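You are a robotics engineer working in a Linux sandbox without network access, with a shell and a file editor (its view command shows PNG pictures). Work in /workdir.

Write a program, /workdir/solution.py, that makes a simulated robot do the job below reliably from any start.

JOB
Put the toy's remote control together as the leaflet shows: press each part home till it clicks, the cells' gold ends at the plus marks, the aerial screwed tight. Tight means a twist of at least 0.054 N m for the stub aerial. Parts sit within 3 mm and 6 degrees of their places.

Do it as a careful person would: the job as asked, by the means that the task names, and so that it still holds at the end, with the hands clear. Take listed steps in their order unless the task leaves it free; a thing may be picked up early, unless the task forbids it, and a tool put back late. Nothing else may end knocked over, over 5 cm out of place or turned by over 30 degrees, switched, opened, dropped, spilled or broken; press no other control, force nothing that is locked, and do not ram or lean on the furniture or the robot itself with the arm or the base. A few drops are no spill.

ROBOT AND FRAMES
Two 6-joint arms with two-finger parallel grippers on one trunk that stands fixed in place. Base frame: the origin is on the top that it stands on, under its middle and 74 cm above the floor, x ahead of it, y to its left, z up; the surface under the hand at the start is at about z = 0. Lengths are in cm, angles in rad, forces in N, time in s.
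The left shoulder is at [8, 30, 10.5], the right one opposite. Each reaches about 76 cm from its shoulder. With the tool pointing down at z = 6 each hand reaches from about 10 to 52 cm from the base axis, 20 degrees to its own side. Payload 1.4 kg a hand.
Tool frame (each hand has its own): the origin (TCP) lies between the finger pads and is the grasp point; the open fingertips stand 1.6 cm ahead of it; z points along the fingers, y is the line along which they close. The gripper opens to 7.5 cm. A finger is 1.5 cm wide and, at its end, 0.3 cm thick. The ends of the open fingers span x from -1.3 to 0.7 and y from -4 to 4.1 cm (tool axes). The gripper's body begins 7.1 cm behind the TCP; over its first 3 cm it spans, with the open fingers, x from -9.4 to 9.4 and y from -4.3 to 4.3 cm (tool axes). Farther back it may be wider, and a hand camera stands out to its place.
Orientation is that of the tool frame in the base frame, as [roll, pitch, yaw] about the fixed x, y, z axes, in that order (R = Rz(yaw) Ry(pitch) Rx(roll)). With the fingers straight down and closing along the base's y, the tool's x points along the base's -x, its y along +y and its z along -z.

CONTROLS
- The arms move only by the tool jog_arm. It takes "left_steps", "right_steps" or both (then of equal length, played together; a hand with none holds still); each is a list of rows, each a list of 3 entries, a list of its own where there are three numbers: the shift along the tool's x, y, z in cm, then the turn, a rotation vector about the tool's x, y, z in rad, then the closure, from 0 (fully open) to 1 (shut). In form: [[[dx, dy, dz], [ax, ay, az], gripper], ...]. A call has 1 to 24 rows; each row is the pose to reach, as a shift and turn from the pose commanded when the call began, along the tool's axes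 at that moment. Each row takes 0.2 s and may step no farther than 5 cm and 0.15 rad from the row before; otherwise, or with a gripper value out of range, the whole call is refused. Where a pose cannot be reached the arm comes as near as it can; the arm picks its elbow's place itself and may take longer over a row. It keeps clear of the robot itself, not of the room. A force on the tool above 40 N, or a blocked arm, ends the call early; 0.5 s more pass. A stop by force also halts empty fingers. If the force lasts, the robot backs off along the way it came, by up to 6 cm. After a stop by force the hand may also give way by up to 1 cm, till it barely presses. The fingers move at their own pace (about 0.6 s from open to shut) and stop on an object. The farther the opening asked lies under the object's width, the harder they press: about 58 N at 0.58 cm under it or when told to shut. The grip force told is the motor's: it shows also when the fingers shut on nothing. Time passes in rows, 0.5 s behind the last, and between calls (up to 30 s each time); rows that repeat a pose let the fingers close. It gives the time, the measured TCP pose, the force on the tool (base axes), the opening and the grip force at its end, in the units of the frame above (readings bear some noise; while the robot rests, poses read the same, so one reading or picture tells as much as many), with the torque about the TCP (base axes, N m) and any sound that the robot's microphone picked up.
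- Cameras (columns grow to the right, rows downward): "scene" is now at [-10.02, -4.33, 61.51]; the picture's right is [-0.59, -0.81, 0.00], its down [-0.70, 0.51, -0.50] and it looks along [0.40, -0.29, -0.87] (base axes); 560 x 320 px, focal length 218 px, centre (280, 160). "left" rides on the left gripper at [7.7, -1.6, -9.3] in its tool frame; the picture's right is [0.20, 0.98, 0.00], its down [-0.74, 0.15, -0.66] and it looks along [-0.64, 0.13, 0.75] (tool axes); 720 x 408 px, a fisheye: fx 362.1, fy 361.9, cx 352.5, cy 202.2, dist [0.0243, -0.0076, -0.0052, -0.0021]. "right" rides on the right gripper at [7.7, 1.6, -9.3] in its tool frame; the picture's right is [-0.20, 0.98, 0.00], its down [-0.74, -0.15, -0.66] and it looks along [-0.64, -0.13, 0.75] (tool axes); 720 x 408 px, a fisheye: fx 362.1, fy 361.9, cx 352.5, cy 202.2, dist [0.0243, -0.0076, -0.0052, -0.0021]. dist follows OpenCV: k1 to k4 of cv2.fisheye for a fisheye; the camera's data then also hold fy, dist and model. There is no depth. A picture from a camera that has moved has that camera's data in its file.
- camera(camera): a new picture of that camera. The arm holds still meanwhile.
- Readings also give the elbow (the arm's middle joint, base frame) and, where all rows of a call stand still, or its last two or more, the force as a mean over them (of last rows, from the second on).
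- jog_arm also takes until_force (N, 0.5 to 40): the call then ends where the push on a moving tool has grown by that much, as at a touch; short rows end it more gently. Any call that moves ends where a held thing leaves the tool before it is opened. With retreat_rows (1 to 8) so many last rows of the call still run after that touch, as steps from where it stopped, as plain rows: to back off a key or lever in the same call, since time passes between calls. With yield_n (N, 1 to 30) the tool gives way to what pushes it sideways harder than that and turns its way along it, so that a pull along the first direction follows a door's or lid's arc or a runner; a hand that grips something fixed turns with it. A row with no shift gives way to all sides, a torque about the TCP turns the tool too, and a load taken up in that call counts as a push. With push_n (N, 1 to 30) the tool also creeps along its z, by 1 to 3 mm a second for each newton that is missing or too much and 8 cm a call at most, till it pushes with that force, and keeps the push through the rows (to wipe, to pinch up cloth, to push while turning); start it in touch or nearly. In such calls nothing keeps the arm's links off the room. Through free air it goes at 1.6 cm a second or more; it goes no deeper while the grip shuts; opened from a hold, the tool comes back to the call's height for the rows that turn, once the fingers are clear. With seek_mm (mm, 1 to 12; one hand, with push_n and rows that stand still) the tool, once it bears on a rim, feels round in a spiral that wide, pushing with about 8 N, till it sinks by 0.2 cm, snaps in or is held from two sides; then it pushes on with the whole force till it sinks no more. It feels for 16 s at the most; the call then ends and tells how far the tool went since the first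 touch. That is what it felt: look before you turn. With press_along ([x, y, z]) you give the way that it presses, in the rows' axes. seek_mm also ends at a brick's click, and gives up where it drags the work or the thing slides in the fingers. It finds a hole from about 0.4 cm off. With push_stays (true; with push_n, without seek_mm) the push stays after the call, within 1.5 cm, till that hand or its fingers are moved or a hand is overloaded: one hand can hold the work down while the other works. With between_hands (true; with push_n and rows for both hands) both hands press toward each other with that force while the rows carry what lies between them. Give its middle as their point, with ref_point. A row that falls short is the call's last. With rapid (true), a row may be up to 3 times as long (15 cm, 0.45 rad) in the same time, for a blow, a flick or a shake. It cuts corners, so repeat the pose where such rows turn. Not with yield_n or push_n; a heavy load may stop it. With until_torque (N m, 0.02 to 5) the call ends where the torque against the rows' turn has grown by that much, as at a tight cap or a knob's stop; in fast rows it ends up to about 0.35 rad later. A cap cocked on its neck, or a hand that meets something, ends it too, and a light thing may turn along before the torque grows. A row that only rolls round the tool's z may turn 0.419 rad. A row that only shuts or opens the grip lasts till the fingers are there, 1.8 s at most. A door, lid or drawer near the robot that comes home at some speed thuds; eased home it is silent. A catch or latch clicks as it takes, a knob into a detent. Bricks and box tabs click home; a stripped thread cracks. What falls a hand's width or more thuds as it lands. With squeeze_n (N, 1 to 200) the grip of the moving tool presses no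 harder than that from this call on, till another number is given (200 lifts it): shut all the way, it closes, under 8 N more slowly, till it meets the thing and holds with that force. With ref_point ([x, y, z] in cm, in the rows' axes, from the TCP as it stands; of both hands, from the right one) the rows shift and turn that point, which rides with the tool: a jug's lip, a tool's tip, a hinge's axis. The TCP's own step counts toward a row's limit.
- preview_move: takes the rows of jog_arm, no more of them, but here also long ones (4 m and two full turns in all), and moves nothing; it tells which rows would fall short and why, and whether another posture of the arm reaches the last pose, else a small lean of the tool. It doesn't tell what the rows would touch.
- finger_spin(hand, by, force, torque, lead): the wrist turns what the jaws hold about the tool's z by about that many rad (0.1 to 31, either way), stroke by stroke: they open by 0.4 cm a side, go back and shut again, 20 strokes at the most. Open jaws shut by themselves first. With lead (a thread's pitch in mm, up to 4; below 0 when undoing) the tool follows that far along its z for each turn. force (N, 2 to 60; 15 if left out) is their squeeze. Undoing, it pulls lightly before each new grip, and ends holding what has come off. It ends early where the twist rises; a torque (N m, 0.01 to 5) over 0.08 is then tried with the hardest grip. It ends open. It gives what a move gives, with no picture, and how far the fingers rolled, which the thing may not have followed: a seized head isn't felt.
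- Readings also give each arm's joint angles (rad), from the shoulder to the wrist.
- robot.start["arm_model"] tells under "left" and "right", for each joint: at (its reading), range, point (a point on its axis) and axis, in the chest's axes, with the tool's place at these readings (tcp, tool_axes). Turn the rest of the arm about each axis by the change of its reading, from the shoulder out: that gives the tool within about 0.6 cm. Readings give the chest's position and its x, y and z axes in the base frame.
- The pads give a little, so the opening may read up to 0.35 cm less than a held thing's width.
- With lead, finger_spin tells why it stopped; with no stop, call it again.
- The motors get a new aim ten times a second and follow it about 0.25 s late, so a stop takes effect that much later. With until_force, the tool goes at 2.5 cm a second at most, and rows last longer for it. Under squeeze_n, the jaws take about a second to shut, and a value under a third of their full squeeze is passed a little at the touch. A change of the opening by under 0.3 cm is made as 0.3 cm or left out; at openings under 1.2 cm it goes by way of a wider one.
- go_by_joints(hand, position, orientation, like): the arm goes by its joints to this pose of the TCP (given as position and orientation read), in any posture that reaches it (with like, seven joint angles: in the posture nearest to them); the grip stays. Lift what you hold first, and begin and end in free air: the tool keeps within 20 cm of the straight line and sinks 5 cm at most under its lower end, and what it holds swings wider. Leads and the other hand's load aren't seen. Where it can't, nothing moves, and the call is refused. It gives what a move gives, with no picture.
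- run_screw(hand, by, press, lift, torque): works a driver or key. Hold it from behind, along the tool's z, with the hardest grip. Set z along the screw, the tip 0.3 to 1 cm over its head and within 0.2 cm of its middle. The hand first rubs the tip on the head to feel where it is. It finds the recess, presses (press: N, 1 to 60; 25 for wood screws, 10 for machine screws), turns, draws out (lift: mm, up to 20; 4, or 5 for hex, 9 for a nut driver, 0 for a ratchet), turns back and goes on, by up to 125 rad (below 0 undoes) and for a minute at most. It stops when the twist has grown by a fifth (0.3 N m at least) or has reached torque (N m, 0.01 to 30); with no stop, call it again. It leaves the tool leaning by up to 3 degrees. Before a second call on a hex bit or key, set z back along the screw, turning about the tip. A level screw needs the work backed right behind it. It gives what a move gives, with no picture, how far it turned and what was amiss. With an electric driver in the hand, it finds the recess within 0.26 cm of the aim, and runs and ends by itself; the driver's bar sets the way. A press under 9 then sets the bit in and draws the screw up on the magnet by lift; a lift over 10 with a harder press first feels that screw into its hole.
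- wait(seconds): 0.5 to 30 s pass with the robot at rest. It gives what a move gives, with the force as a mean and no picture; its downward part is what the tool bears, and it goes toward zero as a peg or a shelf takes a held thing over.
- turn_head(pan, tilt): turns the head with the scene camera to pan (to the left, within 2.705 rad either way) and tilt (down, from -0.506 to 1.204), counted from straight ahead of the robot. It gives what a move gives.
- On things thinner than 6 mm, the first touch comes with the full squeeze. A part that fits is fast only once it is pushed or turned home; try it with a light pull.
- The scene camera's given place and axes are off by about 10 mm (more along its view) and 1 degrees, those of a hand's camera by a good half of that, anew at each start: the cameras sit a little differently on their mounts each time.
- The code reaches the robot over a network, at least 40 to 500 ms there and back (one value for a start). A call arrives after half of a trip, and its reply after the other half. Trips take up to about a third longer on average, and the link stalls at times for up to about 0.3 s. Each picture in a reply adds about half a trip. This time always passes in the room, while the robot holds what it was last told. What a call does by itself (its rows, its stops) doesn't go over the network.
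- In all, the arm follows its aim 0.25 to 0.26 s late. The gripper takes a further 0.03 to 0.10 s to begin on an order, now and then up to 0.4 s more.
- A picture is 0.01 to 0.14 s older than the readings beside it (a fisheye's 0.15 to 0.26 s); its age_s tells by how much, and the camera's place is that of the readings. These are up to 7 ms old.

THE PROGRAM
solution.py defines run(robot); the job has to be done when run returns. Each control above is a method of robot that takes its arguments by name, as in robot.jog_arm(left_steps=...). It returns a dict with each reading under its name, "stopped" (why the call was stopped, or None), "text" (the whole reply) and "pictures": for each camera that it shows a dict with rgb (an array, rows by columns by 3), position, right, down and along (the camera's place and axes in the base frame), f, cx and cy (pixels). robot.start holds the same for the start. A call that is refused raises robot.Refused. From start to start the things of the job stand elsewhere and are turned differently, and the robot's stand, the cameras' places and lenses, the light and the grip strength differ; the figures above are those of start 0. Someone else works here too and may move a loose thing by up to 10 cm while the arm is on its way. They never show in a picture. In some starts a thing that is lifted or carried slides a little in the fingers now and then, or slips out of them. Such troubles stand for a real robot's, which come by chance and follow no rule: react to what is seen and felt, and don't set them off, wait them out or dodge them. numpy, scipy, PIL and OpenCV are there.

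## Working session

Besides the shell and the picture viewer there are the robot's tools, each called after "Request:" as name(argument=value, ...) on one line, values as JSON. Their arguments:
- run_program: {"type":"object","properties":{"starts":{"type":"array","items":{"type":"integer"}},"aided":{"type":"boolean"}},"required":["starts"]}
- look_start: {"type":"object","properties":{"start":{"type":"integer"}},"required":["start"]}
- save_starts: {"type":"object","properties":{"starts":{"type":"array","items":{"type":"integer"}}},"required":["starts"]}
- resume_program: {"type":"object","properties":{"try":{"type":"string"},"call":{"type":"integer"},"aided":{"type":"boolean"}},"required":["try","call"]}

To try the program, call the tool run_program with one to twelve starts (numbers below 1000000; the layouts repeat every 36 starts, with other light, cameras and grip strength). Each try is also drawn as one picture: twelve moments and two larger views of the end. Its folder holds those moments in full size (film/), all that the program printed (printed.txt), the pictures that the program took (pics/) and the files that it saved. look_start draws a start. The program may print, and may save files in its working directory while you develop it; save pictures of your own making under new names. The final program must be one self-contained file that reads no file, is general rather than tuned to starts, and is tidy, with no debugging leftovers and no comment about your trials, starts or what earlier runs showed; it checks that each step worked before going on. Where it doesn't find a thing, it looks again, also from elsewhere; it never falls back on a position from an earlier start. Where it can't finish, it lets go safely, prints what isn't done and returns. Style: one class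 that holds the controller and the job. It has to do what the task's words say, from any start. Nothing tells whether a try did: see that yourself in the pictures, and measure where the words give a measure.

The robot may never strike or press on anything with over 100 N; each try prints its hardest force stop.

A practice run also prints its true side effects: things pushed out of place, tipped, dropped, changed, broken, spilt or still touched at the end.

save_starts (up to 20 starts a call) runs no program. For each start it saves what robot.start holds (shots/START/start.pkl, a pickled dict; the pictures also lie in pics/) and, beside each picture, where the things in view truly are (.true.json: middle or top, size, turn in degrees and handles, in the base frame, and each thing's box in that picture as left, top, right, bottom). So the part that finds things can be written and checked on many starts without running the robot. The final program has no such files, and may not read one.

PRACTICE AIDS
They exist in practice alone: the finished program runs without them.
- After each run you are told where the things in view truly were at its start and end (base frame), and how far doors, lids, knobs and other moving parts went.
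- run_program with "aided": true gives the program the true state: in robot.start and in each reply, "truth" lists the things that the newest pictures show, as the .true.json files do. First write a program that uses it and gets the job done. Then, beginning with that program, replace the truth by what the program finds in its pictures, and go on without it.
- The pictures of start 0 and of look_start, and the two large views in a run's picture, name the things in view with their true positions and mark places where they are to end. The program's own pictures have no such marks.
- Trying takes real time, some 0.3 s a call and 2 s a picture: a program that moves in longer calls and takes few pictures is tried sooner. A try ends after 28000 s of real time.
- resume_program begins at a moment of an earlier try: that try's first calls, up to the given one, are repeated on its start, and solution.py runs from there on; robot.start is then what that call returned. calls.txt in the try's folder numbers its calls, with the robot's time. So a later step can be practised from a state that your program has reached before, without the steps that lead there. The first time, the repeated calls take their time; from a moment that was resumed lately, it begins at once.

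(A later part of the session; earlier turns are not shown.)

Request:
run_program(starts=[312,313,314,315,316,317,318,319,320,321,322,323], aided=true)

```text
start 312: the program ran to its end; ended at 951 s after 495 calls; force stops 0; side effects: none; picture: runs/098_start312/film.png
truly, at the start (base frame, cm): remote control case middle [23.4, -31.8, 1.7], turned -154.0 degrees; horn button middle [28.3, -68.8, 0.9], turned 158.0 degrees; battery cell middle [30.8, -8.2, 0.7], turned 165.0 degrees; battery cell middle [13.3, -10.9, 1.3], turned 86.0 degrees; circuit board middle [20.8, -9.3, 2.0], turned -89.0 degrees; lever switch middle [20.1, -22.5, 1.0], turned 66.0 degrees; lever switch middle [40.1, -52.1, 1.0], turned 59.0 degrees; radio module middle [18.8, -66.2, 0.5], turned 73.0 degrees; face cover middle [16.2, -45.4, 0.7], turned -147.0 degrees; lever knob middle [37.8, -28.1, 0.6], turned 172.0 degrees; lever knob middle [27.0, -17.7, 0.6], turned 38.0 degrees; stub aerial middle [14.7, -16.2, 4.2], turned -89.0 degrees; battery cover middle [37.8, -17.6, 0.6], turned -101.0 degrees; remote control leaflet middle [60.1, -28.0, 13.3], turned -86.0 degrees; core pin holder middle [31.0, 51.5, 1.0], turned -90.0 degrees; parts rest middle [17.6, -10.4, 0.8], turned -89.0 degrees
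truly, at the end (base frame, cm): remote control case middle [24.2, 5.8, 1.7], turned -30.0 degrees; horn button middle [24.8, 6.8, 2.2], turned -90.0 degrees; battery cell middle [30.8, -8.2, 0.7], turned 165.0 degrees; battery cell middle [13.3, -10.9, 1.3], turned 86.0 degrees; circuit board middle [24.8, 6.8, 1.7], turned -30.0 degrees; lever switch middle [28.4, 4.8, 2.7], turned -30.0 degrees; lever switch middle [21.2, 8.8, 2.7], turned -29.0 degrees; radio module middle [22.8, 8.0, 2.1], turned -29.0 degrees; face cover middle [16.2, -45.4, 0.7], turned -147.0 degrees; lever knob middle [37.8, -28.1, 0.6], turned 172.0 degrees; lever knob middle [27.0, -17.7, 0.6], turned 38.0 degrees; stub aerial middle [14.7, -16.2, 4.2], turned -89.0 degrees; battery cover middle [37.8, -17.6, 0.6], turned -101.0 degrees; parts rest middle [17.6, -10.4, 0.8], turned -89.0 degrees; remote control leaflet middle [60.1, -28.0, 13.3], turned -86.0 degrees
ENOUGH

start 313: the program ran to its end; ended at 2151 s after 1431 calls; force stops 0; side effects: rc face is still touched; rc door is still touched; picture: runs/098_start313/film.png
truly, at the start (base frame, cm): remote control case middle [32.3, 6.2, 1.7], turned -4.0 degrees; horn button middle [37.1, -27.5, 0.9], turned -15.0 degrees; battery cell middle [16.2, 31.4, 0.7], turned -97.0 degrees; battery cell middle [23.2, 28.0, 0.7], turned -129.0 degrees; circuit board middle [39.9, 28.1, 2.0], turned -86.0 degrees; lever switch middle [26.0, -36.6, 1.0], turned 26.0 degrees; lever switch middle [45.4, -3.3, 1.0], turned -114.0 degrees; radio module middle [16.6, -20.1, 0.5], turned 58.0 degrees; face cover middle [17.8, -0.4, 0.7], turned -85.0 degrees; lever knob middle [28.5, -1.9, 0.6], turned -68.0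 degrees; lever knob middle [37.9, -17.6, 0.6], turned 11.0 degrees; stub aerial middle [34.2, 21.0, 4.2], turned -86.0 degrees; battery cover middle [39.4, -9.2, 0.6], turned -175.0 degrees; parts rest middle [36.8, 26.9, 0.8], turned -86.0 degrees; remote control leaflet middle [60.9, -6.9, 13.3], turned -89.0 degrees
truly, at the end (base frame, cm): remote control case middle [10.9, -2.2, 1.7], turned 89.0 degrees; horn button middle [9.8, -2.1, 2.2], turned 155.0 degrees; lever switch middle [9.8, 2.0, 2.7], turned -92.0 degrees; face cover middle [9.7, -2.1, 1.9], turned 89.0 degrees; lever knob middle [9.8, 2.0, 3.9], turned 95.0 degrees; stub aerial middle [9.8, 4.7, 6.3], turned 157.0 degrees; battery cover middle [12.8, -2.3, 2.7], turned -91.0 degrees
ENOUGH

start 314: the program ran to its end; ended at 1607 s after 1104 calls; force stops 0; side effects: none; picture: runs/098_start314/film.png
truly, at the start (base frame, cm): remote control case middle [17.0, -45.0, 1.7], turned 96.0 degrees; horn button middle [30.5, -26.3, 0.9], turned 165.0 degrees; battery cell middle [27.6, -3.8, 1.3], turned -28.0 degrees; battery cell middle [10.6, 0.3, 0.7], turned 114.0 degrees; circuit board middle [37.0, -2.6, 2.0], turned -95.0 degrees; lever switch middle [13.3, -21.9, 1.0], turned -88.0 degrees; lever switch middle [43.2, -36.4, 1.0], turned 113.0 degrees; radio module middle [37.4, -35.7, 0.5], turned -3.0 degrees; face cover middle [25.6, -65.0, 0.7], turned -97.0 degrees; lever knob middle [27.5, -19.1, 0.6], turned 7.0 degrees; stub aerial middle [30.3, -8.8, 4.2], turned -95.0 degrees; battery cover middle [23.1, -23.3, 0.6], turned 91.0 degrees; remote control leaflet middle [61.1, -22.7, 13.3], turned -89.0 degrees; core pin holder middle [31.0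, 51.5, 1.0], turned -90.0 degrees; parts rest middle [33.7, -3.3, 0.8], turned -95.0 degrees; mould leaflet middle [52.4, 72.0, 13.3], turned -90.0 degrees
truly, at the end (base frame, cm): remote control case middle [20.3, 0.6, 1.7], turned -105.0 degrees; horn button middle [21.4, 0.3, 2.2], turned 138.0 degrees; battery cell middle [19.2, 3.8, 1.4], turned -106.0 degrees; battery cell middle [17.7, -1.6, 1.3], turned -105.0 degrees; lever switch middle [22.4, 4.3, 2.7], turned -105.0 degrees; face cover middle [21.4, 0.3, 1.9], turned -105.0 degrees; lever knob middle [20.3, -3.7, 3.9], turned -30.0 degrees; lever knob middle [22.4, 4.3, 3.9], turned -70.0 degrees; stub aerial middle [19.7, -6.3, 6.3], turned -32.0 degrees; battery cover middle [18.4, 1.1, 1.8], turned 75.0 degrees; parts rest middle [33.7, -3.3, 0.8], turned -95.0 degrees; core pin holder middle [31.0, 51.5, 1.0], turned -90.0 degrees

start 315: the program ran to its end; ended at 1837 s after 994 calls; force stops 0; side effects: none; picture: runs/098_start315/film.png
truly, at the start (base frame, cm): remote control case middle [14.6, -8.0, 1.7], turned -157.0 degrees; horn button middle [26.0, -13.7, 0.9], turned 99.0 degrees; battery cell middle [10.5, 17.9, 0.7], turned 33.0 degrees; battery cell middle [21.8, 30.2, 0.7], turned 51.0 degrees; circuit board middle [29.2, 12.7, 2.0], turned -91.0 degrees; lever switch middle [27.3, 0.4, 1.0], turned 164.0 degrees; lever switch middle [18.9, -34.6, 1.0], turned -163.0 degrees; radio module middle [13.5, -20.3, 0.5], turned 125.0 degrees; face cover middle [15.8, -45.3, 0.7], turned -133.0 degrees; lever knob middle [31.6, -14.2, 0.6], turned 55.0 degrees; lever knob middle [23.6, -29.7, 0.6], turned -165.0 degrees; stub aerial middle [22.8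, 6.1, 4.2], turned -91.0 degrees; battery cover middle [26.9, -22.0, 0.6], turned -159.0 degrees; parts rest middle [26.0, 11.8, 0.8], turned -91.0 degrees; remote control leaflet middle [56.1, -0.4, 13.3], turned -90.0 degrees; core pin holder middle [26.0, 66.5, 1.0], turned -90.0 degrees
truly, at the end (base frame, cm): remote control case middle [20.3, -4.1, 1.7], turned -38.0 degrees; horn button middle [21.1, -3.2, 2.2], turned -165.0 degrees; battery cell middle [21.4, -7.3, 1.4], turned -39.0 degrees; battery cell middle [17.0, -3.9, 1.4], turned -38.0 degrees; lever switch middle [17.8, -0.7, 2.7], turned -37.0 degrees; face cover middle [21.1, -3.1, 1.9], turned -37.0 degrees; lever knob middle [24.3, -5.6, 3.9], turned 54.0 degrees; lever knob middle [17.8, -0.7, 3.9], turned -142.0 degrees; stub aerial middle [26.5, -7.3, 6.3], turned 145.0 degrees; battery cover middle [19.2, -5.6, 1.8], turned -37.0 degrees; parts rest middle [26.0, 11.8, 0.8], turned -91.0 degrees; remote control leaflet middle [56.1, -0.4, 13.3], turned -90.0 degrees; core pin holder middle [26.0, 66.5, 1.0], turned -90.0 degrees

start 316: the program ran to its end; ended at 1848 s after 1201 calls; force stops 0; side effects: none; picture: runs/098_start316/film.png
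truly, at the start (base frame, cm): remote control case middle [34.7, -6.7, 1.7], turned 130.0 degrees; horn button middle [49.9, -26.0, 0.9], turned -87.0 degrees; battery cell middle [11.3, -4.7, 0.7], turned 10.0 degrees; battery cell middle [5.2, 16.5, 0.7], turned -12.0 degrees; circuit board middle [19.1, 14.4, 2.0], turned -42.0 degrees; lever switch middle [42.9, -22.8, 1.0], turned -119.0 degrees; lever switch middle [33.2, 5.0, 1.0], turned 168.0 degrees; radio module middle [13.8, -22.4, 0.5], turned -106.0 degrees; face cover middle [35.9, -47.4, 0.7], turned 75.0 degrees; lever knob middle [24.0, -15.9, 0.6], turned 163.0 degrees; lever knob middle [30.2, -13.0, 0.6], turned 127.0 degrees; stub aerial middle [20.0, 5.2, 4.2], turned -42.0 degrees; battery cover middle [51.3, -20.1, 0.6], turned -38.0 degrees; parts rest middle [17.7, 11.4, 0.8], turned -42.0 degrees; remote control leaflet middle [53.4, 13.0, 13.3], turned -44.0 degrees
truly, at the end (base frame, cm): remote control case middle [34.9, -2.5, 1.7], turned -69.0 degrees; horn button middle [36.0, -2.1, 2.2], turned -84.0 degrees; lever switch middle [34.5, 1.7, 2.7], turned 21.0 degrees; face cover middle [36.0, -2.1, 1.9], turned -70.0 degrees; lever knob middle [34.5, 1.7, 3.9], turned 55.0 degrees; lever knob middle [37.4, -6.0, 3.9], turned -130.0 degrees; stub aerial middle [38.4, -8.5, 6.3], turned 5.0 degrees; battery cover middle [33.1, -3.2, 1.8], turned -69.0 degrees; parts rest middle [17.7, 11.4, 0.8], turned -42.0 degrees; remote control leaflet middle [53.2, 12.7, 13.3], turned -44.0 degrees

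start 317: the program ran to its end; ended at 1513 s after 995 calls; force stops 0; side effects: none; picture: runs/098_start317/film.png
truly, at the start (base frame, cm): remote control case middle [19.2, 9.8, 1.7], turned 63.0 degrees; horn button middle [20.7, -5.9, 0.9], turned -117.0 degrees; battery cell middle [38.4, 37.0, 0.7], turned 93.0 degrees; circuit board middle [31.8, 30.7, 2.0], turned -92.0 degrees; lever switch middle [41.4, -6.2, 1.0], turned -21.0 degrees; lever switch middle [32.1, -5.0, 1.0], turned 92.0 degrees; radio module middle [36.1, -14.4, 0.5], turned -131.0 degrees; face cover middle [30.1, -26.8, 0.7], turned -175.0 degrees; lever knob middle [31.1, 16.9, 0.6], turned 87.0 degrees; lever knob middle [37.7, -33.9, 0.6], turned -93.0 degrees; stub aerial middle [25.3, 24.2, 4.2], turned -92.0 degrees; battery cover middle [35.1, 7.8, 0.6], turned 48.0 degrees; parts rest middle [28.6, 29.9, 0.8], turned -92.0 degrees; remote control leaflet middle [59.0, 7.4, 13.3], turned -93.0 degrees
truly, at the end (base frame, cm): remote control case middle [18.4, 11.0, 1.7], turned -13.0 degrees; horn button middle [18.6, 12.1, 2.2], turned -122.0 degrees; battery cell middle [20.7, 8.5, 1.4], turned -14.0 degrees; battery cell middle [15.2, 9.8, 1.4], turned -14.0 degrees; lever switch middle [14.7, 13.1, 2.7], turned -103.0 degrees; lever switch middle [22.6, 11.2, 2.7], turned -12.0 degrees; face cover middle [18.7, 12.2, 1.9], turned -13.0 degrees; lever knob middle [22.6, 11.2, 3.9], turned 29.0 degrees; lever knob middle [14.7, 13.1, 3.9], turned -147.0 degrees; stub aerial middle [25.3, 10.6, 6.3], turned -98.0 degrees; battery cover middle [17.9, 9.2, 1.8], turned 167.0 degrees; parts rest middle [28.5, 29.9, 0.8], turned -93.0 degrees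; remote control leaflet middle [59.0, 7.4, 13.3], turned -93.0 degrees

start 318: the program ran to its end; ended at 1614 s after 1063 calls; force stops 0; side effects: none; picture: runs/098_start318/film.png
truly, at the start (base frame, cm): remote control case middle [31.0, -11.2, 1.7], turned -96.0 degrees; horn button middle [28.7, -26.6, 0.9], turned -50.0 degrees; battery cell middle [9.4, 13.1, 1.1], turned 27.0 degrees; battery cell middle [35.3, 19.8, 0.7], turned -150.0 degrees; circuit board middle [20.9, 10.5, 2.0], turned -79.0 degrees; lever switch middle [17.8, -14.0, 1.0], turned 175.0 degrees; radio module middle [28.9, -36.7, 0.5], turned 19.0 degrees; face cover middle [36.1, -28.9, 0.7], turned 87.0 degrees; lever knob middle [11.9, -49.6, 0.6], turned -106.0 degrees; lever knob middle [15.3, -19.0, 0.6], turned 112.0 degrees; stub aerial middle [16.1, 2.7, 4.2], turned -79.0 degrees; battery cover middle [44.9, -28.2, 0.6], turned -93.0 degrees; remote control leaflet middle [60.0, -21.2, 13.3], turned -86.0 degrees; parts rest middle [18.0, 9.0, 0.8], turned -79.0 degrees; core pin holder middle [31.0, 61.5, 1.0], turned -90.0 degrees
truly, at the end (base frame, cm): remote control case middle [23.0, -5.2, 1.7], turned -6.0 degrees; horn button middle [23.1, -4.1, 2.2], turned -40.0 degrees; lever switch middle [19.1, -3.6, 2.7], turned 83.0 degrees; lever switch middle [27.2, -4.5, 2.7], turned 84.0 degrees; face cover middle [23.1, -4.0, 1.9], turned -6.0 degrees; lever knob middle [19.1, -3.6, 3.9], turned -145.0 degrees; lever knob middle [27.2, -4.5, 3.9], turned 85.0 degrees; stub aerial middle [29.9, -4.7, 6.3], turned 111.0 degrees; battery cover middle [22.8, -7.1, 1.8], turned 174.0 degrees; parts rest middle [18.0, 9.0, 0.8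], turned -79.0 degrees; core pin holder middle [31.0, 61.5, 1.0], turned -90.0 degrees; remote control leaflet middle [60.0, -21.2, 13.3], turned -86.0 degrees

start 319: the program ran to its end; ended at 1540 s after 963 calls; force stops 0; side effects: none; picture: runs/098_start319/film.png
truly, at the start (base frame, cm): remote control case middle [28.4, -24.7, 1.7], turned 68.0 degrees; horn button middle [44.1, -26.6, 0.9], turned -120.0 degrees; battery cell middle [36.1, -1.1, 1.3], turned -1.0 degrees; battery cell middle [34.5, 13.9, 0.7], turned -155.0 degrees; circuit board middle [41.3, 2.9, 2.0], turned -86.0 degrees; lever switch middle [39.7, -22.9, 1.0], turned -75.0 degrees; lever switch middle [38.7, -35.5, 1.0], turned -6.0 degrees; radio module middle [25.3, -45.6, 0.5], turned -41.0 degrees; face cover middle [13.6, -16.3, 0.7], turned -67.0 degrees; lever knob middle [10.7, -49.3, 0.6], turned -54.0 degrees; lever knob middle [18.6, -49.1, 0.6], turned 134.0 degrees; stub aerial middle [35.6, -4.2, 4.2], turned -86.0 degrees; battery cover middle [35.5, -57.7, 0.6], turned -175.0 degrees; remote control leaflet middle [61.0, -20.9, 13.3], turned -89.0 degrees; core pin holder middle [31.0, 51.5, 1.0], turned -90.0 degrees; parts rest middle [38.2, 1.7, 0.8], turned -86.0 degrees
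truly, at the end (base frame, cm): remote control case middle [18.8, 7.8, 1.7], turned -46.0 degrees; horn button middle [19.6, 8.6, 2.2], turned -104.0 degrees; battery cell middle [15.5, 8.5, 1.4], turned -46.0 degrees; battery cell middle [19.4, 4.4, 1.4], turned -47.0 degrees; lever switch middle [22.5, 5.6, 2.7], turned -45.0 degrees; lever switch middle [16.8, 11.5, 2.7], turned -46.0 degrees; face cover middle [19.7, 8.6, 1.9], turned -46.0 degrees; lever knob middle [16.8, 11.5, 3.9], turned 33.0 degrees; lever knob middle [22.5, 5.6, 3.9], turned 99.0 degrees; stub aerial middle [24.4, 3.7, 6.3], turned -105.0 degrees; battery cover middle [17.4, 6.4, 1.8], turned -46.0 degrees; parts rest middle [38.2, 1.7, 0.8], turned -86.0 degrees; core pin holder middle [31.0, 51.5, 1.0], turned -90.0 degrees

start 320: the program ran to its end; ended at 1786 s after 1164 calls; force stops 0; side effects: none; picture: runs/098_start320/film.png
truly, at the start (base frame, cm): remote control case middle [22.9, -12.8, 1.7], turned 106.0 degrees; horn button middle [25.2, -24.8, 0.9], turned 128.0 degrees; battery cell middle [6.4, 7.4, 0.7], turned -58.0 degrees; battery cell middle [31.1, 21.3, 0.7], turned 132.0 degrees; circuit board middle [36.8, 6.4, 2.0], turned -105.0 degrees; lever switch middle [13.5, 0.6, 1.0], turned 11.0 degrees; lever switch middle [37.5, -11.3, 1.0], turned -139.0 degrees; face cover middle [35.9, -50.7, 0.7], turned 167.0 degrees; lever knob middle [33.6, -24.3, 0.6], turned -83.0 degrees; stub aerial middle [29.1, 1.4, 4.2], turned -105.0 degrees; battery cover middle [44.8, -21.0, 0.6], turned -113.0 degrees; parts rest middle [33.4, 6.3, 0.8], turned -105.0 degrees; remote control leaflet middle [61.2, -5.4, 13.3], turned -87.0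 degrees; core pin holder middle [31.0, 61.5, 1.0], turned -90.0 degrees
truly, at the end (base frame, cm): remote control case middle [22.1, -11.2, 1.7], turned 172.0 degrees; horn button middle [21.9, -12.3, 2.2], turned 2.0 degrees; battery cell middle [19.6, -9.0, 1.4], turned 172.0 degrees; battery cell middle [25.2, -9.7, 1.4], turned 173.0 degrees; lever switch middle [17.9, -11.8, 2.7], turned -98.0 degrees; lever switch middle [26.0, -12.9, 2.7], turned -7.0 degrees; face cover middle [22.0, -12.4, 1.9], turned 173.0 degrees; lever knob middle [26.0, -12.9, 3.9], turned 101.0 degrees; lever knob middle [17.9, -11.8, 3.9], turned -141.0 degrees; stub aerial middle [15.2, -11.5, 6.3], turned -79.0 degrees; battery cover middle [22.4, -9.3, 1.8], turned 172.0 degrees; parts rest middle [33.5, 6.3, 0.8], turned -105.0 degrees; remote control leaflet middle [61.2, -5.4, 13.3], turned -87.0 degrees

start 321: the program ran to its end; ended at 1653 s after 1006 calls; force stops 0; side effects: none; picture: runs/098_start321/film.png
truly, at the start (base frame, cm): remote control case middle [35.6, -0.8, 1.7], turned 19.0 degrees; battery cell middle [12.7, 18.9, 0.7], turned -160.0 degrees; battery cell middle [30.2, 19.2, 1.3], turned -14.0 degrees; circuit board middle [37.6, 22.7, 2.0], turned -82.0 degrees; lever switch middle [9.5, -44.6, 1.0], turned 71.0 degrees; lever switch middle [23.5, 2.8, 1.0], turned -164.0 degrees; radio module middle [42.2, -11.0, 0.5], turned 95.0 degrees; face cover middle [30.2, -38.9, 0.7], turned -82.0 degrees; lever knob middle [29.7, -9.4, 0.6], turned -51.0 degrees; stub aerial middle [32.4, 15.1, 4.2], turned -82.0 degrees; battery cover middle [40.1, -21.4, 0.6], turned -156.0 degrees; parts rest middle [34.6,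 21.3, 0.8], turned -82.0 degrees; remote control leaflet middle [60.0, -10.1, 13.3], turned -92.0 degrees; core pin holder middle [31.0, 71.5, 1.0], turned -90.0 degrees
truly, at the end (base frame, cm): remote control case middle [13.7, -2.4, 1.7], turned 16.0 degrees; horn button middle [13.4, -1.3, 2.2], turned -177.0 degrees; lever switch middle [9.5, -2.4, 2.7], turned 105.0 degrees; face cover middle [13.4, -1.3, 1.9], turned 16.0 degrees; lever knob middle [17.4, -0.2, 3.9], turned 71.0 degrees; lever knob middle [9.5, -2.4, 3.9], turned 6.0 degrees; stub aerial middle [20.0, 0.6, 6.3], turned -21.0 degrees; battery cover middle [14.3, -4.3, 1.8], turned -164.0 degrees; parts rest middle [34.5, 21.3, 0.8], turned -82.0 degrees; remote control leaflet middle [60.0, -10.1, 13.3], turned -92.0 degrees

start 322: the program ran to its end; ended at 1447 s after 980 calls; force stops 0; side effects: none; picture: runs/098_start322/film.png
truly, at the start (base frame, cm): remote control case middle [30.2, 1.7, 1.7], turned 171.0 degrees; horn button middle [9.5, -2.3, 0.9], turned -78.0 degrees; battery cell middle [-2.8, 21.5, 0.7], turned -81.0 degrees; battery cell middle [21.5, 31.0, 0.7], turned 63.0 degrees; circuit board middle [26.1, 19.2, 2.0], turned -73.0 degrees; lever switch middle [4.0, -12.1, 1.0], turned 107.0 degrees; lever switch middle [16.3, -7.3, 1.0], turned -147.0 degrees; radio module middle [11.2, -9.9, 0.5], turned 139.0 degrees; face cover middle [18.8, -28.6, 0.7], turned 79.0 degrees; lever knob middle [6.8, -17.3, 0.6], turned -67.0 degrees; lever knob middle [36.4, 13.0, 0.6], turned -38.0 degrees; stub aerial middle [22.1, 10.9, 4.2], turned -73.0 degrees; battery cover middle [7.6, 10.6, 0.6], turned 84.0 degrees; parts rest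 middle [23.3, 17.4, 0.8], turned -73.0 degrees; remote control leaflet middle [52.9, 2.5, 13.3], turned -94.0 degrees
truly, at the end (base frame, cm): remote control case middle [21.7, 1.8, 1.7], turned -46.0 degrees; horn button middle [22.5, 2.5, 2.2], turned 170.0 degrees; lever switch middle [19.7, 5.5, 2.7], turned -138.0 degrees; face cover middle [22.5, 2.6, 1.9], turned -46.0 degrees; lever knob middle [19.7, 5.5, 3.9], turned -168.0 degrees; lever knob middle [25.3, -0.4, 3.9], turned 56.0 degrees; stub aerial middle [27.2, -2.3, 6.3], turned -109.0 degrees; battery cover middle [20.3, 0.5, 1.8], turned 134.0 degrees; parts rest middle [23.4, 17.5, 0.8], turned -72.0 degrees; remote control leaflet middle [52.9, 2.5, 13.3], turned -94.0 degrees

start 323: the program ran to its end; ended at 1318 s after 907 calls; force stops 0; side effects: none; picture: runs/098_start323/film.png
truly, at the start (base frame, cm): remote control case middle [29.2, 10.7, 1.7], turned -26.0 degrees; horn button middle [48.1, -21.7, 0.9], turned 38.0 degrees; battery cell middle [38.2, 30.8, 0.7], turned -154.0 degrees; battery cell middle [34.3, 42.3, 0.7], turned 133.0 degrees; circuit board middle [32.7, 30.0, 2.0], turned -90.0 degrees; lever switch middle [16.3, 3.4, 1.0], turned -141.0 degrees; lever switch middle [41.0, 0.0, 1.0], turned 100.0 degrees; radio module middle [35.7, -25.7, 0.5], turned -84.0 degrees; face cover middle [24.3, -15.2, 0.7], turned -54.0 degrees; lever knob middle [36.9, -15.2, 0.6], turned -15.0 degrees; stub aerial middle [26.5, 23.2, 4.2], turned -90.0 degrees; battery cover middle [43.0, 14.8, 0.6], turned -106.0 degrees; parts rest middle [29.5, 29.0, 0.8], turned -90.0 degrees; remote control leaflet middle [60.3, 12.3, 13.3], turned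 -95.0 degrees
truly, at the end (base frame, cm): remote control case middle [29.9, 11.6, 1.7], turned -32.0 degrees; horn button middle [30.5, 12.6, 2.2], turned -54.0 degrees; lever switch middle [27.0, 14.7, 2.7], turned 58.0 degrees; lever switch middle [34.0, 10.4, 2.7], turned -32.0 degrees; face cover middle [30.5, 12.6, 1.9], turned -32.0 degrees; lever knob middle [27.0, 14.7, 3.9], turned 48.0 degrees; lever knob middle [34.0, 10.4, 3.9], turned -70.0 degrees; stub aerial middle [36.3, 9.0, 6.3], turned -94.0 degrees; battery cover middle [28.9, 10.0, 1.8], turned 148.0 degrees; parts rest middle [29.5, 29.0, 0.8], turned -90.0 degrees; remote control leaflet middle [60.3, 12.3, 13.3], turned -95.0 degrees; core pin holder middle [31.0, 81.5, 1.0], turned -90.0 degrees
```

```bash
cd /workdir && cp clean_096.py solution.py; awk '/^STEP 9/{f=1} f' runs/098_start312/log.txt | grep -v -E "^ *(held|TAP|at )" | cut -c1-140 | head -90
```

```text
STEP 9 module CHECKPOINT 303
 loc 306 r module q0.93 s0.77 n98 [18.22, -66.61, 0.16, -0.02, 0.88, 73.81] e0.7 0.2s
   plan c306 ('module', 'right', (0.6000000000000001), (0.0), None)
 loc 309 r module q0.95 s0.80 n112 [18.43, -66.53, 0.37, 0.02, 0.99, 74.39] e0.5 0.2s
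 loc 314 r module q0.93 s0.87 n103 [18.41, -66.53, 0.27, 0.34, 1.24, 73.8] e0.5 0.2s
   touch c317 31.19 -65.59 0.15 -179.9 12.82 103.88 F 0.3 1.2 2.5 o 4.25
   floor c317 -0.07305837074078148
   grip c323 2.53 60.1 [0.5, 0.4, 0.2]
   hold c323 [0.15, 0.13, 0.13] [0.2, 0.1, 0.1]
 loc 327 r case q0.95 s0.70 n1757 [24.16, 6.08, 0.18, -0.19, 0.71, -29.76] e0.3 0.1s
   miss c327 [0.63, -0.23, 0.16] [-0.2, -0.8, -0.7]
 loc 329 r case q0.88 s0.70 n1670 [24.14, 6.14, 0.21, -0.14, 0.89, -29.82] e0.3 0.1s
   miss c329 [0.1, 0.05, 0.06] [0.4, -0.2, 0.5]
 loc 331 r case q0.83 s0.67 n1726 [24.22, 6.11, 0.18, -0.12, 0.93, -29.96] e0.3 0.2s
   miss c331 [-0.11, 0.12, 0.07] [-0.2, 0.2, -0.1]
 loc 333 r case q0.82 s0.64 n1814 [24.16, 6.15, 0.16, -0.02, 0.87, -29.82] e0.3 0.2s
   miss c333 [-0.01, -0.08, -0.38] [-0.6, 0.0, 0.2]
   touch c336 -1.8 1.22 1.61 0.18 -0.14 0.07 F 0.4 1.0 4.6 o 2.53
 loc 337 r case q0.82 s0.64 n1904 [24.2, 6.13, 0.15, 0.02, 0.85, -29.87] e0.3 0.2s
   miss c337 [0.2, 0.11, 0.23] [0.4, 0.1, 0.6]
      truth [([-2.31, 1.21, 2.3], [1.9, 2.8], 1, 1)]
   press c338 -1.73 1.22 1.46 0.71 0.1 0.65 F -0.7 0.7 10.9 o 2.53
   press c339 -1.7 1.29 1.59 0.77 0.03 0.53 F 0.7 0.5 3.5 o 2.53
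   press c340 -1.73 1.21 1.42 0.38 0.15 0.55 F 0.4 0.6 14.9 o 2.53
   press c341 -1.7 1.2 1.33 0.32 0.21 0.5 F 0.2 1.3 18.8 o 2.53
   press c342 -1.76 1.04 1.21 0.04 0.21 0.56 F -1.0 0.3 22.6 o 2.53
   press c343 -1.77 0.9 0.87 -0.68 0.1 0.66 F -0.2 0.7 27.6 o 2.53
   press c344 -1.76 0.84 0.59 -0.96 -0.01 0.61 F -0.4 -0.3 30.0 o 2.53
   press c345 -1.67 1.26 1.57 0.49 -0.14 0.48 F 0.0 -0.6 2.6 o 2.53
 loc 346 r case q0.82 s0.63 n1868 [24.23, 6.11, 0.15, -0.1, 0.84, -29.9] e0.3 0.2s
   miss c346 [0.2, 0.1, 0.21] [0.3, -0.2, 0.0]
      truth [([-2.31, 1.21, 2.3], [1.9, 2.8], 0, 1)]
   touch c348 -1.75 0.87 2.19 -0.66 -0.2 -0.11 F 0.3 0.7 4.9 o 2.53
 loc 349 r case q0.83 s0.63 n1805 [24.15, 6.17, 0.13, -0.15, 0.86, -29.84] e0.4 0.2s
   miss c349 [0.26, -0.41, 0.85] [-0.5, -0.2, -0.1]
      truth [([-2.47, 0.88, 2.7], [2.3, 3.2], 0, 1)]
   touch c351 -2.04 1.15 1.99 0.11 0.13 -0.1 F 1.2 1.5 4.6 o 2.53
 loc 352 r case q0.79 s0.62 n1739 [24.15, 6.18, 0.15, -0.06, 0.85, -29.79] e0.4 0.2s
   miss c352 [-0.13, -0.07, 0.61] [0.1, 0.0, -0.1]
      truth [([-2.67, 1.23, 2.7], [2.3, 3.2], 0, 0)]
   touch c354 -1.92 1.11 1.91 -0.26 -0.02 -0.14 F 1.0 0.4 5.6 o 2.53
 loc 355 r case q0.80 s0.62 n1790 [24.29, 6.12, 0.14, -0.08, 0.84, -29.95] e0.3 0.2s
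   miss c355 [-0.18, -0.11, 0.56] [-0.3, 0.1, -0.1]
      truth [([-2.67, 1.23, 2.7], [2.2, 3.2], 0, 0)]
   touch c357 -2.0 1.18 1.93 -0.28 0.14 0.01 F -0.2 0.4 4.3 o 2.53
 loc 358 r case q0.81 s0.65 n1760 [24.32, 6.1, 0.15, -0.1, 0.89, -30.11] e0.3 0.2s
   miss c358 [-0.14, -0.03, 0.55] [-0.1, 0.1, 0.2]
      truth [([-2.55, 1.42, 2.7], [2.3, 3.2], 1, 0)]
   touch c360 -1.87 1.06 1.5 -0.04 0.12 0.2 F 0.2 1.7 3.4 o 2.53
 loc 361 r case q0.84 s0.65 n1837 [24.33, 6.09, 0.15, -0.12, 0.92, -30.12] e0.3 0.2s
   miss c361 [0.02, -0.08, 0.15] [-0.1, 0.1, 0.1]
      truth [([-2.41, 1.38, 2.3], [1.9, 2.8], 1, 0)]
   press c362 -1.92 1.03 1.39 0.19 0.15 0.24 F -0.4 -0.5 9.3 o 2.53
   press c363 -1.94 1.02 1.33 0.02 0.15 0.21 F 0.1 -0.7 13.8 o 2.53
   press c364 -1.98 0.99 1.26 -0.2 0.15 0.32 F -0.9 -0.5 18.6 o 2.53
   press c365 -1.89 1.07 1.49 0.19 0.04 0.24 F -0.8 -1.6 1.7 o 2.53
   press c366 -1.95 1.03 1.32 0.02 0.15 0.27 F -1.1 -0.1 14.2 o 2.53
   press c367 -1.97 0.99 1.26 -0.2 0.15 0.32 F -1.0 -0.6 18.1 o 2.53
   press c368 -1.98 0.82 1.08 -0.26 0.15 0.33 F -0.8 0.5 22.9 o 2.53
   press c369 -2.0 0.73 0.87 -0.76 0.15 0.32 F -0.8 0.9 27.1 o 2.53
   press c370 -2.01 0.65 0.56 -1.15 0.09 0.35 F -1.1 -0.2 29.8 o 2.53
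   press c371 -1.86 1.03 1.5 0.08 -0.02 0.21 F -0.5 -1.5 1.5 o 2.53
 loc 375 r case q0.92 s0.69 n1476 [24.2, 6.1, 0.23, -0.12, 0.77, -29.82] e0.3 0.3s
 loc 379 l case q0.87 s0.68 n1692 [24.15, 5.84, 0.05, -0.18, 0.89, -30.23] e0.0 0.3s
 loc 382 l case q0.84 s0.74 n1620 [24.13, 5.87, 0.04, -0.42, 0.71, -30.11] e0.1 0.3s
   tips c382 [-0.11, -0.08, -1.02] [-0.3, -0.1, -0.0]
 loc 384 l case q0.85 s0.75 n1611 [24.14, 5.9, 0.01, -0.41, 0.75, -29.99] e0.1 0.3s
   tips c384 [-0.0, -0.13, -0.87] [0.0, -0.1, 0.1]
   touch c385 -1.73 1.02 2.79 -179.95 0.23 -179.96 F 0.9 -0.8 4.1 o 1.33
   press c386 -1.42 1.04 2.66 179.84 0.92 179.97 F 0.4 -0.7 10.4 o 1.33
   press c387 -1.44 1.03 2.64 179.72 0.93 179.86 F 0.7 0.2 13.6 o 1.33
   press c388 -1.43 1.06 2.6 179.78 0.87 179.98 F 1.0 0.2 20.1 o 1.33
   press c389 -1.45 1.05 2.57 179.78 0.92 179.8 F 0.3 -0.9 24.2 o 1.33
   press c390 -1.54 1.09 2.4 179.54 0.65 179.86 F 0.9 0.0 27.0 o 1.33
   press c391 -1.71 1.12 2.15 179.35 0.08 179.75 F -0.2 0.8 30.2 o 1.33
   press c392 -1.58 0.98 2.74 179.94 0.63 179.63 F -0.6 0.7 3.3 o 1.33
   TROUBLE c394 the module does not sit home
 loc 398 l case q0.84 s0.74 n1476 [24.26, 5.85, -0.01, 0.04, 0.54, -30.18] e0.1 0.3s
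 loc 402 r case q0.89 s0.66 n1440 [24.05, 6.12, 0.12, 0.01, 0.7, -29.85] e0.3 0.3s
 loc 405 r case q0.87 s0.77 n1386 [24.07, 6.14, 0.09, -0.18, 0.58, -29.91] e0.4 0.3s
   tips c405 [0.08, 0.05, -0.98] [-0.0, 0.1, -0.0]
   touch c406 -1.83 1.3 2.83 179.84 -0.14 -179.94 F 0.4 1.2 4.0 o 1.33
   press c407 -1.57 1.26 2.63 179.73 0.37 -179.98 F 0.8 0.7 10.9 o 1.33
   press c408 -1.58 1.21 2.59 179.9 0.43 -179.86 F 1.2 -1.1 14.0 o 1.33
   press c409 -1.61 1.21 2.49 179.9 0.43 -179.86 F 0.3 -1.0 18.4 o 1.33
   press c410 -1.64 1.15 2.4 -179.7 0.43 -179.91 F -0.1 -1.2 22.6 o 1.33
   press c411 -1.61 0.96 2.14 -179.07 0.55 -179.9 F 0.1 -0.7 26.6 o 1.33
   press c412 -1.61 0.88 1.76 -178.95 0.54 -179.73 F 0.1 -0.4 29.0 o 1.33
   press c413 -1.76 1.13 2.82 179.9 0.14 -179.81 F -0.4 -1.8 0.1 o 1.33
   TROUBLE c415 the module does not sit home
```

```bash
cd /workdir && grep -E "^STEP|TROUBLE|SLIP|LANDED|thud|pop|AGAIN|left out|station" runs/098_start313/log.txt | sed -n '12,60p' | cut -c1-150; for s in 314 315 316 317 318 319 320 321 322 323; do echo "$s: $(grep -E 'TROUBLE|thud|AGAIN|crack' runs/098_start$s/log.txt | sed 's/.*TROUBLE c[0-9]* the //' | sort | uniq -c | tr -s ' ' | tr '\n' ';')"; done
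```

```text
STEP 10 face cover CHECKPOINT 369
STEP 11 knob CHECKPOINT 414
STEP 12 knob CHECKPOINT 458
STEP 13 aerial CHECKPOINT 497
STEP 14 cell CHECKPOINT 771
STEP 15 cell CHECKPOINT 844
STEP 16 battery cover CHECKPOINT 922
   TROUBLE c975 the battery cover does not sit home
   TROUBLE c1034 the battery cover does not sit home
   TROUBLE c1104 the battery cover does not sit home
   TROUBLE c1140 the battery cover has not dropped onto its pins
   station c1156 ((1.37372166852587), (2.3683661479635207e-05), ([ 16., -10.]), (-2.617993877991495))
   TROUBLE c1273 the battery cover has not dropped onto its pins
   TROUBLE c1319 the battery cover has not dropped onto its pins
   TROUBLE c1376 the battery cover has not dropped onto its pins
   TROUBLE c1431 the battery cover has not dropped onto its pins
314: 
315:  1 lying switch has been moved; 1 lying switch has slipped out;
316:  1 TROUBLE c294 no hand can take the module; 1 TROUBLE c299 no hand can take the module; 1 TROUBLE c304 no hand can take the module; 1 TROUBLE c309 no hand can take the module; 1 TROUBLE c890 a pose is out of reach; 1 TROUBLE c910 a pose is out of reach; 1 TROUBLE c929 a pose is out of reach; 1 battery cover does not go onto its pins; 1 left arm finds no way;
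317:  1 battery cover has not dropped onto its pins;
318:  1 cell has slipped out; 1 face cover has slipped out;
319: 
320:  1 knob has slipped out; 1 lying switch has been moved; 1 lying switch has slipped out; 2 module has slipped out; 1 propped switch has been moved;
321: 
322: 
323: 
```

```bash
cd /workdir && export OMP_NUM_THREADS=1; awk '/^STEP 9/{f=1} f' runs/098_start312/log.txt | grep -E "TROUBLE|plan c|sticks|pull|loc .* module|hold|grip|LANDED" | cut -c1-140 | tail -24; awk '/^STEP 8/{f=1} /^STEP 9/{f=0} f' runs/098_start312/log.txt | grep -E "seat|sits|DONE" | cut -c1-150; python dev/cat.py 1.5 190,60,530,300 98:312:327,333,337,361,375r,398r; sed -n '/^def place/,$p' src/b_parts.py; sed -n '/def measure_held/,/^    def /p' src/f_look.py
```

```text
 loc 441 l lying module q0.52 s0.22 n50 [22.94, 7.88, 1.57, -1.2, -15.85, -30.41] e0.0 0.5s
   TROUBLE c441 the lying module has been moved
 loc 446 l lying module q0.71 s0.57 n54 [22.59, 8.3, 2.51, 9.15, 16.25, 147.48] e0.6 2.7s
 loc 448 l lying module q0.69 s0.60 n43 [21.82, 7.67, 3.23, -8.11, -9.38, -32.21] e1.0 2.5s
 loc 452 r module q0.75 s0.70 n64 [21.44, 5.98, 5.28, -13.81, 0.81, -30.51] e2.3 3.4s
   plan c452 ('module', 'left', (1.552876627981873), (1.6813522129432986e-10), ([18.,  2.]))
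 loc 456 l module q0.84 s0.62 n65 [22.57, 8.12, 2.38, 4.11, -14.74, -29.04] e0.4 0.8s
   TROUBLE c456 the module has been moved
 loc 461 l module q0.76 s0.48 n60 [22.9, 8.04, 1.89, 2.03, -27.05, -29.57] e0.2 3.1s
 loc 463 l module q0.74 s0.52 n42 [23.24, 7.92, 1.36, 6.02, -25.62, -26.33] e0.3 2.6s
 loc 466 r module q0.71 s0.70 n64 [21.57, 5.96, 5.15, -14.19, -3.78, -28.31] e2.3 3.3s
   plan c466 ('module', 'left', (2.8434007741802176), (1.6910866906863024e-10), ([18.,  2.]))
 loc 470 l module q0.70 s0.61 n67 [22.62, 8.14, 2.45, 4.52, -21.62, -29.94] e0.4 0.9s
   TROUBLE c470 the module has been moved
 loc 475 l lying module q0.83 s0.62 n59 [22.39, 8.41, 2.7, 8.44, 16.24, 147.57] e0.8 2.6s
   plan c475 ('lying module', 'right', (3.078445699607478), (1.6109691680741485), ([18.,  2.]))
 loc 479 r lying module q0.43 s0.62 n46 [22.75, 8.02, 1.12, -13.18, -28.78, -26.58] e0.4 0.5s
   TROUBLE c479 the lying module has been moved
 loc 486 l lying module q0.74 s0.62 n50 [22.36, 8.37, 2.71, -9.81, -16.59, -33.49] e0.8 2.4s
 loc 488 l module q0.76 s0.56 n44 [22.98, 7.82, 1.79, 2.9, -26.36, -28.31] e0.1 2.6s
 loc 491 r module q0.74 s0.72 n66 [21.46, 5.91, 5.19, -14.89, 2.19, -30.84] e2.4 2.9s
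   plan c491 ('module', 'left', (4.1613623584887245), (0.10438383952241215), ([18.,  2.]))
 loc 495 l module q0.89 s0.55 n64 [22.64, 8.09, 2.18, 3.07, -12.32, -29.6] e0.3 0.8s
   TROUBLE c495 the module has been moved
   seat c303 ('button', (0.84), (0.84), ([-0.02, -0.02,  0.18,  0.02, -0.05,  0.  ]))
   sits True [([0.02, 1.17, 2.2], [1.4, 3.1], -60, 0)]
DONE button calls 41 cpu 7 t 542 [([0.02, 1.17, 2.2], [1.4, 3.1], -60, 0)]
def place(name, x, y, z, rim, entered, spot=None, gap=0.0, pushes=PUSHES, free=False, tilt=0.0):
    """A part's place in the case.

    Beside its pins it comes to rest rim above it; below entered it is on them. It takes the pushes while it is held.
    Once it is let go, fingertips that are gap apart press it at spot; a part with no such spot does not click. Unless
    it is free, the fingers close across the case, leaning by tilt.
    """
    return Rec(name=name, pose=flat(x, y, z), rim=rim, entered=entered, pushes=pushes, free=free, tilt=tilt, gap=gap,
               spot=None if spot is None else np.add((x, y, z), spot))


PLACES = [place("board", 0, BOARD_ROW, 1.2, 0.57, 0.35, (1.9, 0, 1.08)),
          *[place("switch", x, BOARD_ROW, 1.36, 0.54, 0.33, (0, 0, 0.9), 1.3) for x in (4.1, -4.1)],
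          place("button", 0, BOARD_ROW, 1.36, 0.5, 0.25, pushes=(8,)),
          place("module", -1.9, BOARD_ROW, 1.36, 0.54, 0.33, (0, 0, 0.87), 1.3),
          place("face cover", 0, 1.18, 1.2, 2.2, 0.35, (-1.7, 0, 1.44), 1.3),
          *[place("knob", x, BOARD_ROW, 3.26, 0.8, 0.45, (0, 0, 1.17), free=True) for x in (4.1, -4.1)],
          place("aerial", STUD, BOARD_ROW, 3.0, 0.4, 0.2, pushes=(8,), free=True),
          *[place("cell", x, CELL_ROW, 1.36, 1.0, 0.78, (0, 0, 0.6), 0.7, (), tilt=CELL_TILT)
            for x in (2.81, -2.81)],
          place("battery cover", 0, -1.92, 1.2, 0.7, None, (0, 0, 1.19), pushes=())]
    def measure_held(self, shot, loose=False):
        """Fits the pose of the part in the fingers, which is near its anchor unless it has slid."""
        arm = shot.arm
        part, view = arm.held, inverse(arm.mount)
        axes = view[:3, :3]
        T = view @ part.in_tool
        if not loose:
            pitch = 0.03 if part.kind.high[0] > 2 else 0.008
            prior = belief(view @ part.anchor, [0.15, 0.06, 0.02, 0.008, pitch, 0.012], axes)
            return self.rate(shot, part, T, prior, (4, 2.5, 1.5), self.remote_in(shot))
        if part.kind.high[0] > 2:
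            shifts, sigmas = lattice(axes, (1.0, 0.1, 0.9), (8, 1, 6)), [0.5, 0.08, 0.5, 0.02, 0.2, 0.02]
        else:
            shifts, sigmas = lattice(axes, (0, 0.1, 0.8), (0, 1, 8)), [0.15, 0.08, 0.25, 0.02, 0.06, 0.02]
        _, guess = search(shot, part.kind.solids, part.kind.colours, T, shifts)
        return self.rate(shot, part, guess, belief(T, sigmas, axes), (8, 6, 4, 2.5, 1.5))
```

View /workdir/pics/m.png

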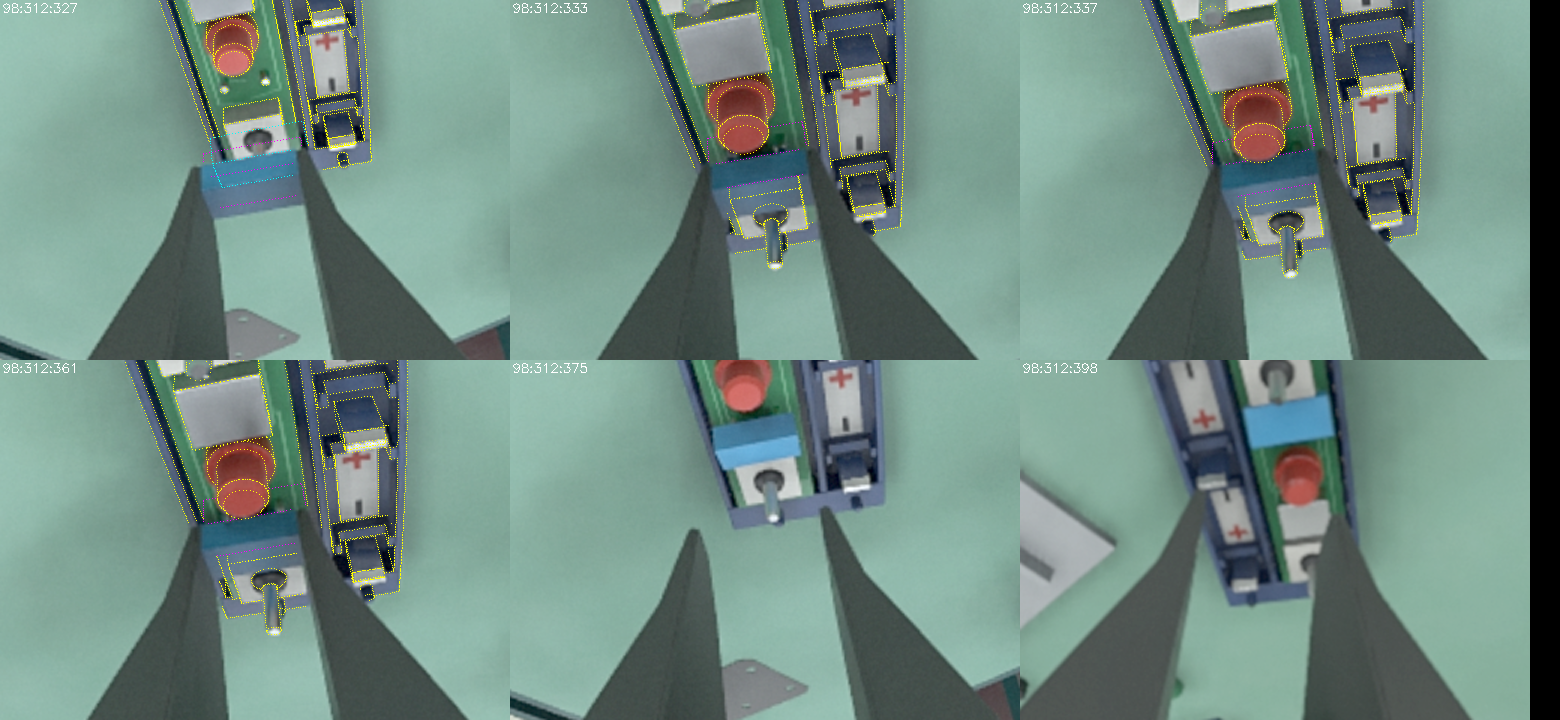

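```bash
cd /workdir && export OMP_NUM_THREADS=1; grep -E "held (32|33|34|35|36)" runs/098_start312/log.txt | cut -c1-140; awk '/^STEP 9/{f=1} f' runs/098_start312/log.txt | sed -n '/TROUBLE c415/,/TROUBLE c441/p' | cut -c1-140 | head -20; sed -n 310,328p runs/098_start312/calls.txt | tr '\n' ';'; sed -n '/def rate/,/^    def /p;/def settle/,/^    def /p' src/f_look.py; sed -n '/^def search/,/^def /p' src/c_vision.py;  python dev/cat.py 1.5 190,60,530,300 98:312:314,327r,329r
```

```text
 held 327 module () q0.16 s0.17 n10 d [0.07, 0.14, 0.0] [0.1, -0.0, -0.0] open 2.53
 held 327 module (True,) q0.31 s0.09 n41 d [0.05, 0.26, 0.92] [1.5, 9.8, 0.1] open 2.53
 held 329 module () q0.11 s0.14 n7 d [0.14, 0.0, 0.0] [0.1, 0.0, -0.2] open 2.53
 held 329 module (True,) q0.32 s0.11 n44 d [0.59, 0.07, 0.13] [0.7, 11.1, 0.1] open 2.53
 held 331 module () q0.02 s0.16 n2 d [0.05, -0.06, -0.0] [-0.2, -0.0, 0.4] open 2.53
 held 331 module (True,) q0.34 s0.11 n49 d [0.26, 0.11, 0.39] [0.1, 10.9, 0.3] open 2.53
 held 333 module () q0.09 s0.17 n6 d [0.06, -0.09, -0.0] [0.1, 0.1, -0.4] open 2.53
 held 333 module (True,) q0.42 s0.15 n53 d [0.05, -0.1, 0.59] [0.4, 10.4, -0.4] open 2.53
 held 337 module () q0.00 s0.22 n14 d [0.15, -0.05, 0.0] [0.1, -0.2, -0.5] open 2.53
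 held 346 module () q0.06 s0.20 n17 d [-0.0, 0.01, 0.0] [-0.2, 0.1, 0.5] open 2.53
 held 349 module () q0.11 s0.13 n28 d [0.01, 0.11, 0.0] [0.1, -0.0, -0.1] open 2.53
 held 352 module () q0.09 s0.15 n26 d [0.0, 0.07, -0.0] [0.1, 0.1, -0.1] open 2.53
 held 355 module () q0.05 s0.16 n25 d [-0.01, 0.04, 0.0] [-0.0, -0.1, 0.1] open 2.53
 held 358 module () q0.08 s0.15 n26 d [0.0, 0.06, -0.0] [0.1, -0.0, -0.1] open 2.53
 held 361 module () q0.05 s0.23 n14 d [0.0, -0.01, -0.0] [-0.0, 0.0, 0.1] open 2.53
   TROUBLE c415 the module does not sit home
      at fasten:2428 < fit_part:2473
 loc 419 l case q0.81 s0.75 n1491 [24.28, 5.96, 0.01, -0.1, 0.54, -29.84] e0.2 0.3s
 loc 421 l case q0.81 s0.75 n1451 [24.31, 5.98, -0.09, -0.05, 0.43, -29.85] e0.2 0.3s
 loc 421 l lying module q0.83 s0.68 n74 [22.44, 8.46, 2.63, -9.67, -12.53, -32.18] e0.6 2.7s
   plan c421 ('lying module', 'left', (2.7112388884492917), (1.6455582332927836), ([18.,  2.]))
 loc 424 l case q0.86 s0.73 n1687 [24.27, 5.96, -0.06, -0.03, 0.56, -29.72] e0.2 0.3s
 loc 424 l lying module q0.85 s0.71 n86 [22.28, 8.48, 2.82, -6.94, -17.1, -30.56] e0.8 0.4s
 loc 426 l case q0.83 s0.76 n1666 [24.21, 5.8, -0.04, -0.18, 0.41, -29.78] e0.0 0.3s
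 loc 426 l lying module q0.80 s0.70 n66 [22.42, 8.26, 2.53, 3.14, -28.35, -27.66] e0.6 0.5s
   grip c429 0.34 59.9 [-0.6, -0.7, 1.3]
   hold c429 [-0.06, -0.03, -0.03] [-0.1, 0.1, 0.0]
   TROUBLE c429 the grip on the lying module failed
      at pick:1755 < fetch:1654 < tip_over:2369 < bring:2383 < fit_part:2469
 loc 434 l case q0.83 s0.68 n1633 [24.3, 5.96, 0.0, -0.08, 0.54, -29.79] e0.2 0.3s
 loc 436 l case q0.80 s0.74 n1424 [24.26, 5.83, -0.06, -0.13, 0.28, -30.03] e0.1 0.3s
 loc 436 l lying module q0.85 s0.63 n60 [22.33, 8.42, 2.82, 8.86, 17.08, 148.21] e0.8 2.5s
   plan c436 ('lying module', 'left', (3.0522104228874856), (1.5917967838187959), ([18.,  2.]))
 loc 439 l case q0.84 s0.73 n1567 [24.32, 5.87, -0.01, -0.31, 0.37, -29.44] e0.1 0.3s
 loc 439 l lying module q0.84 s0.65 n72 [22.76, 8.02, 2.01, 8.03, 24.74, 148.43] e0.3 0.5s
310 558.0 s jog_arm;311 559.0 s jog_arm;312 560.0 s jog_arm;313 561.0 s jog_arm;314 561.2 s camera;315 562.9 s jog_arm;316 563.8 s jog_arm;317 565.8 s jog_arm;318 566.8 s jog_arm;319 567.7 s jog_arm;320 568.7 s jog_arm;321 569.6 s jog_arm;322 570.8 s jog_arm;323 572.0 s jog_arm;324 573.5 s jog_arm;325 580.6 s jog_arm;326 584.0 s jog_arm;327 584.2 s camera;328 585.9 s jog_arm;    def rate(self, shot, thing, T, prior, spans=(6, 4, 2.5, 1.5), others=()):
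        """Fits a thing's edges, beginning at T in the camera's frame, and rates the fit by edges and colours."""
        solids = self.solids(thing)
        result = fit([(shot, solids, others)], T, prior, spans)
        probes = probes_of(solids, result.pose, 2000, others)
        result.score = likeness(shot, probes, thing.kind.colours, result.pose[None], 0.05)[0]
        result.merit = result.score + result.quality if result.count > 15 else 0.0
        result.trust = result.merit * result.count / (result.count + 15)
        return result

    def examine(self, shot, thing, guess, reach, turn):
def search(shot, solids, colours, T, shifts, turns=(0.0,), count=200):
    """The best of the poses that the shifts (camera's axes) and the turns about its own z make of T."""
    found = []
    for turn in turns:
        turned = T @ flat(0, 0, 0, turn)
        poses = np.repeat(turned[None], len(shifts), 0)
        poses[:, :3, 3] += shifts
        scores = likeness(shot, probes_of(solids, turned, count), colours, poses)
        found.append((scores.max(), poses[scores.argmax()]))
    return max(found, key=lambda entry: entry[0])


def lattice(axes, reach, steps):
```

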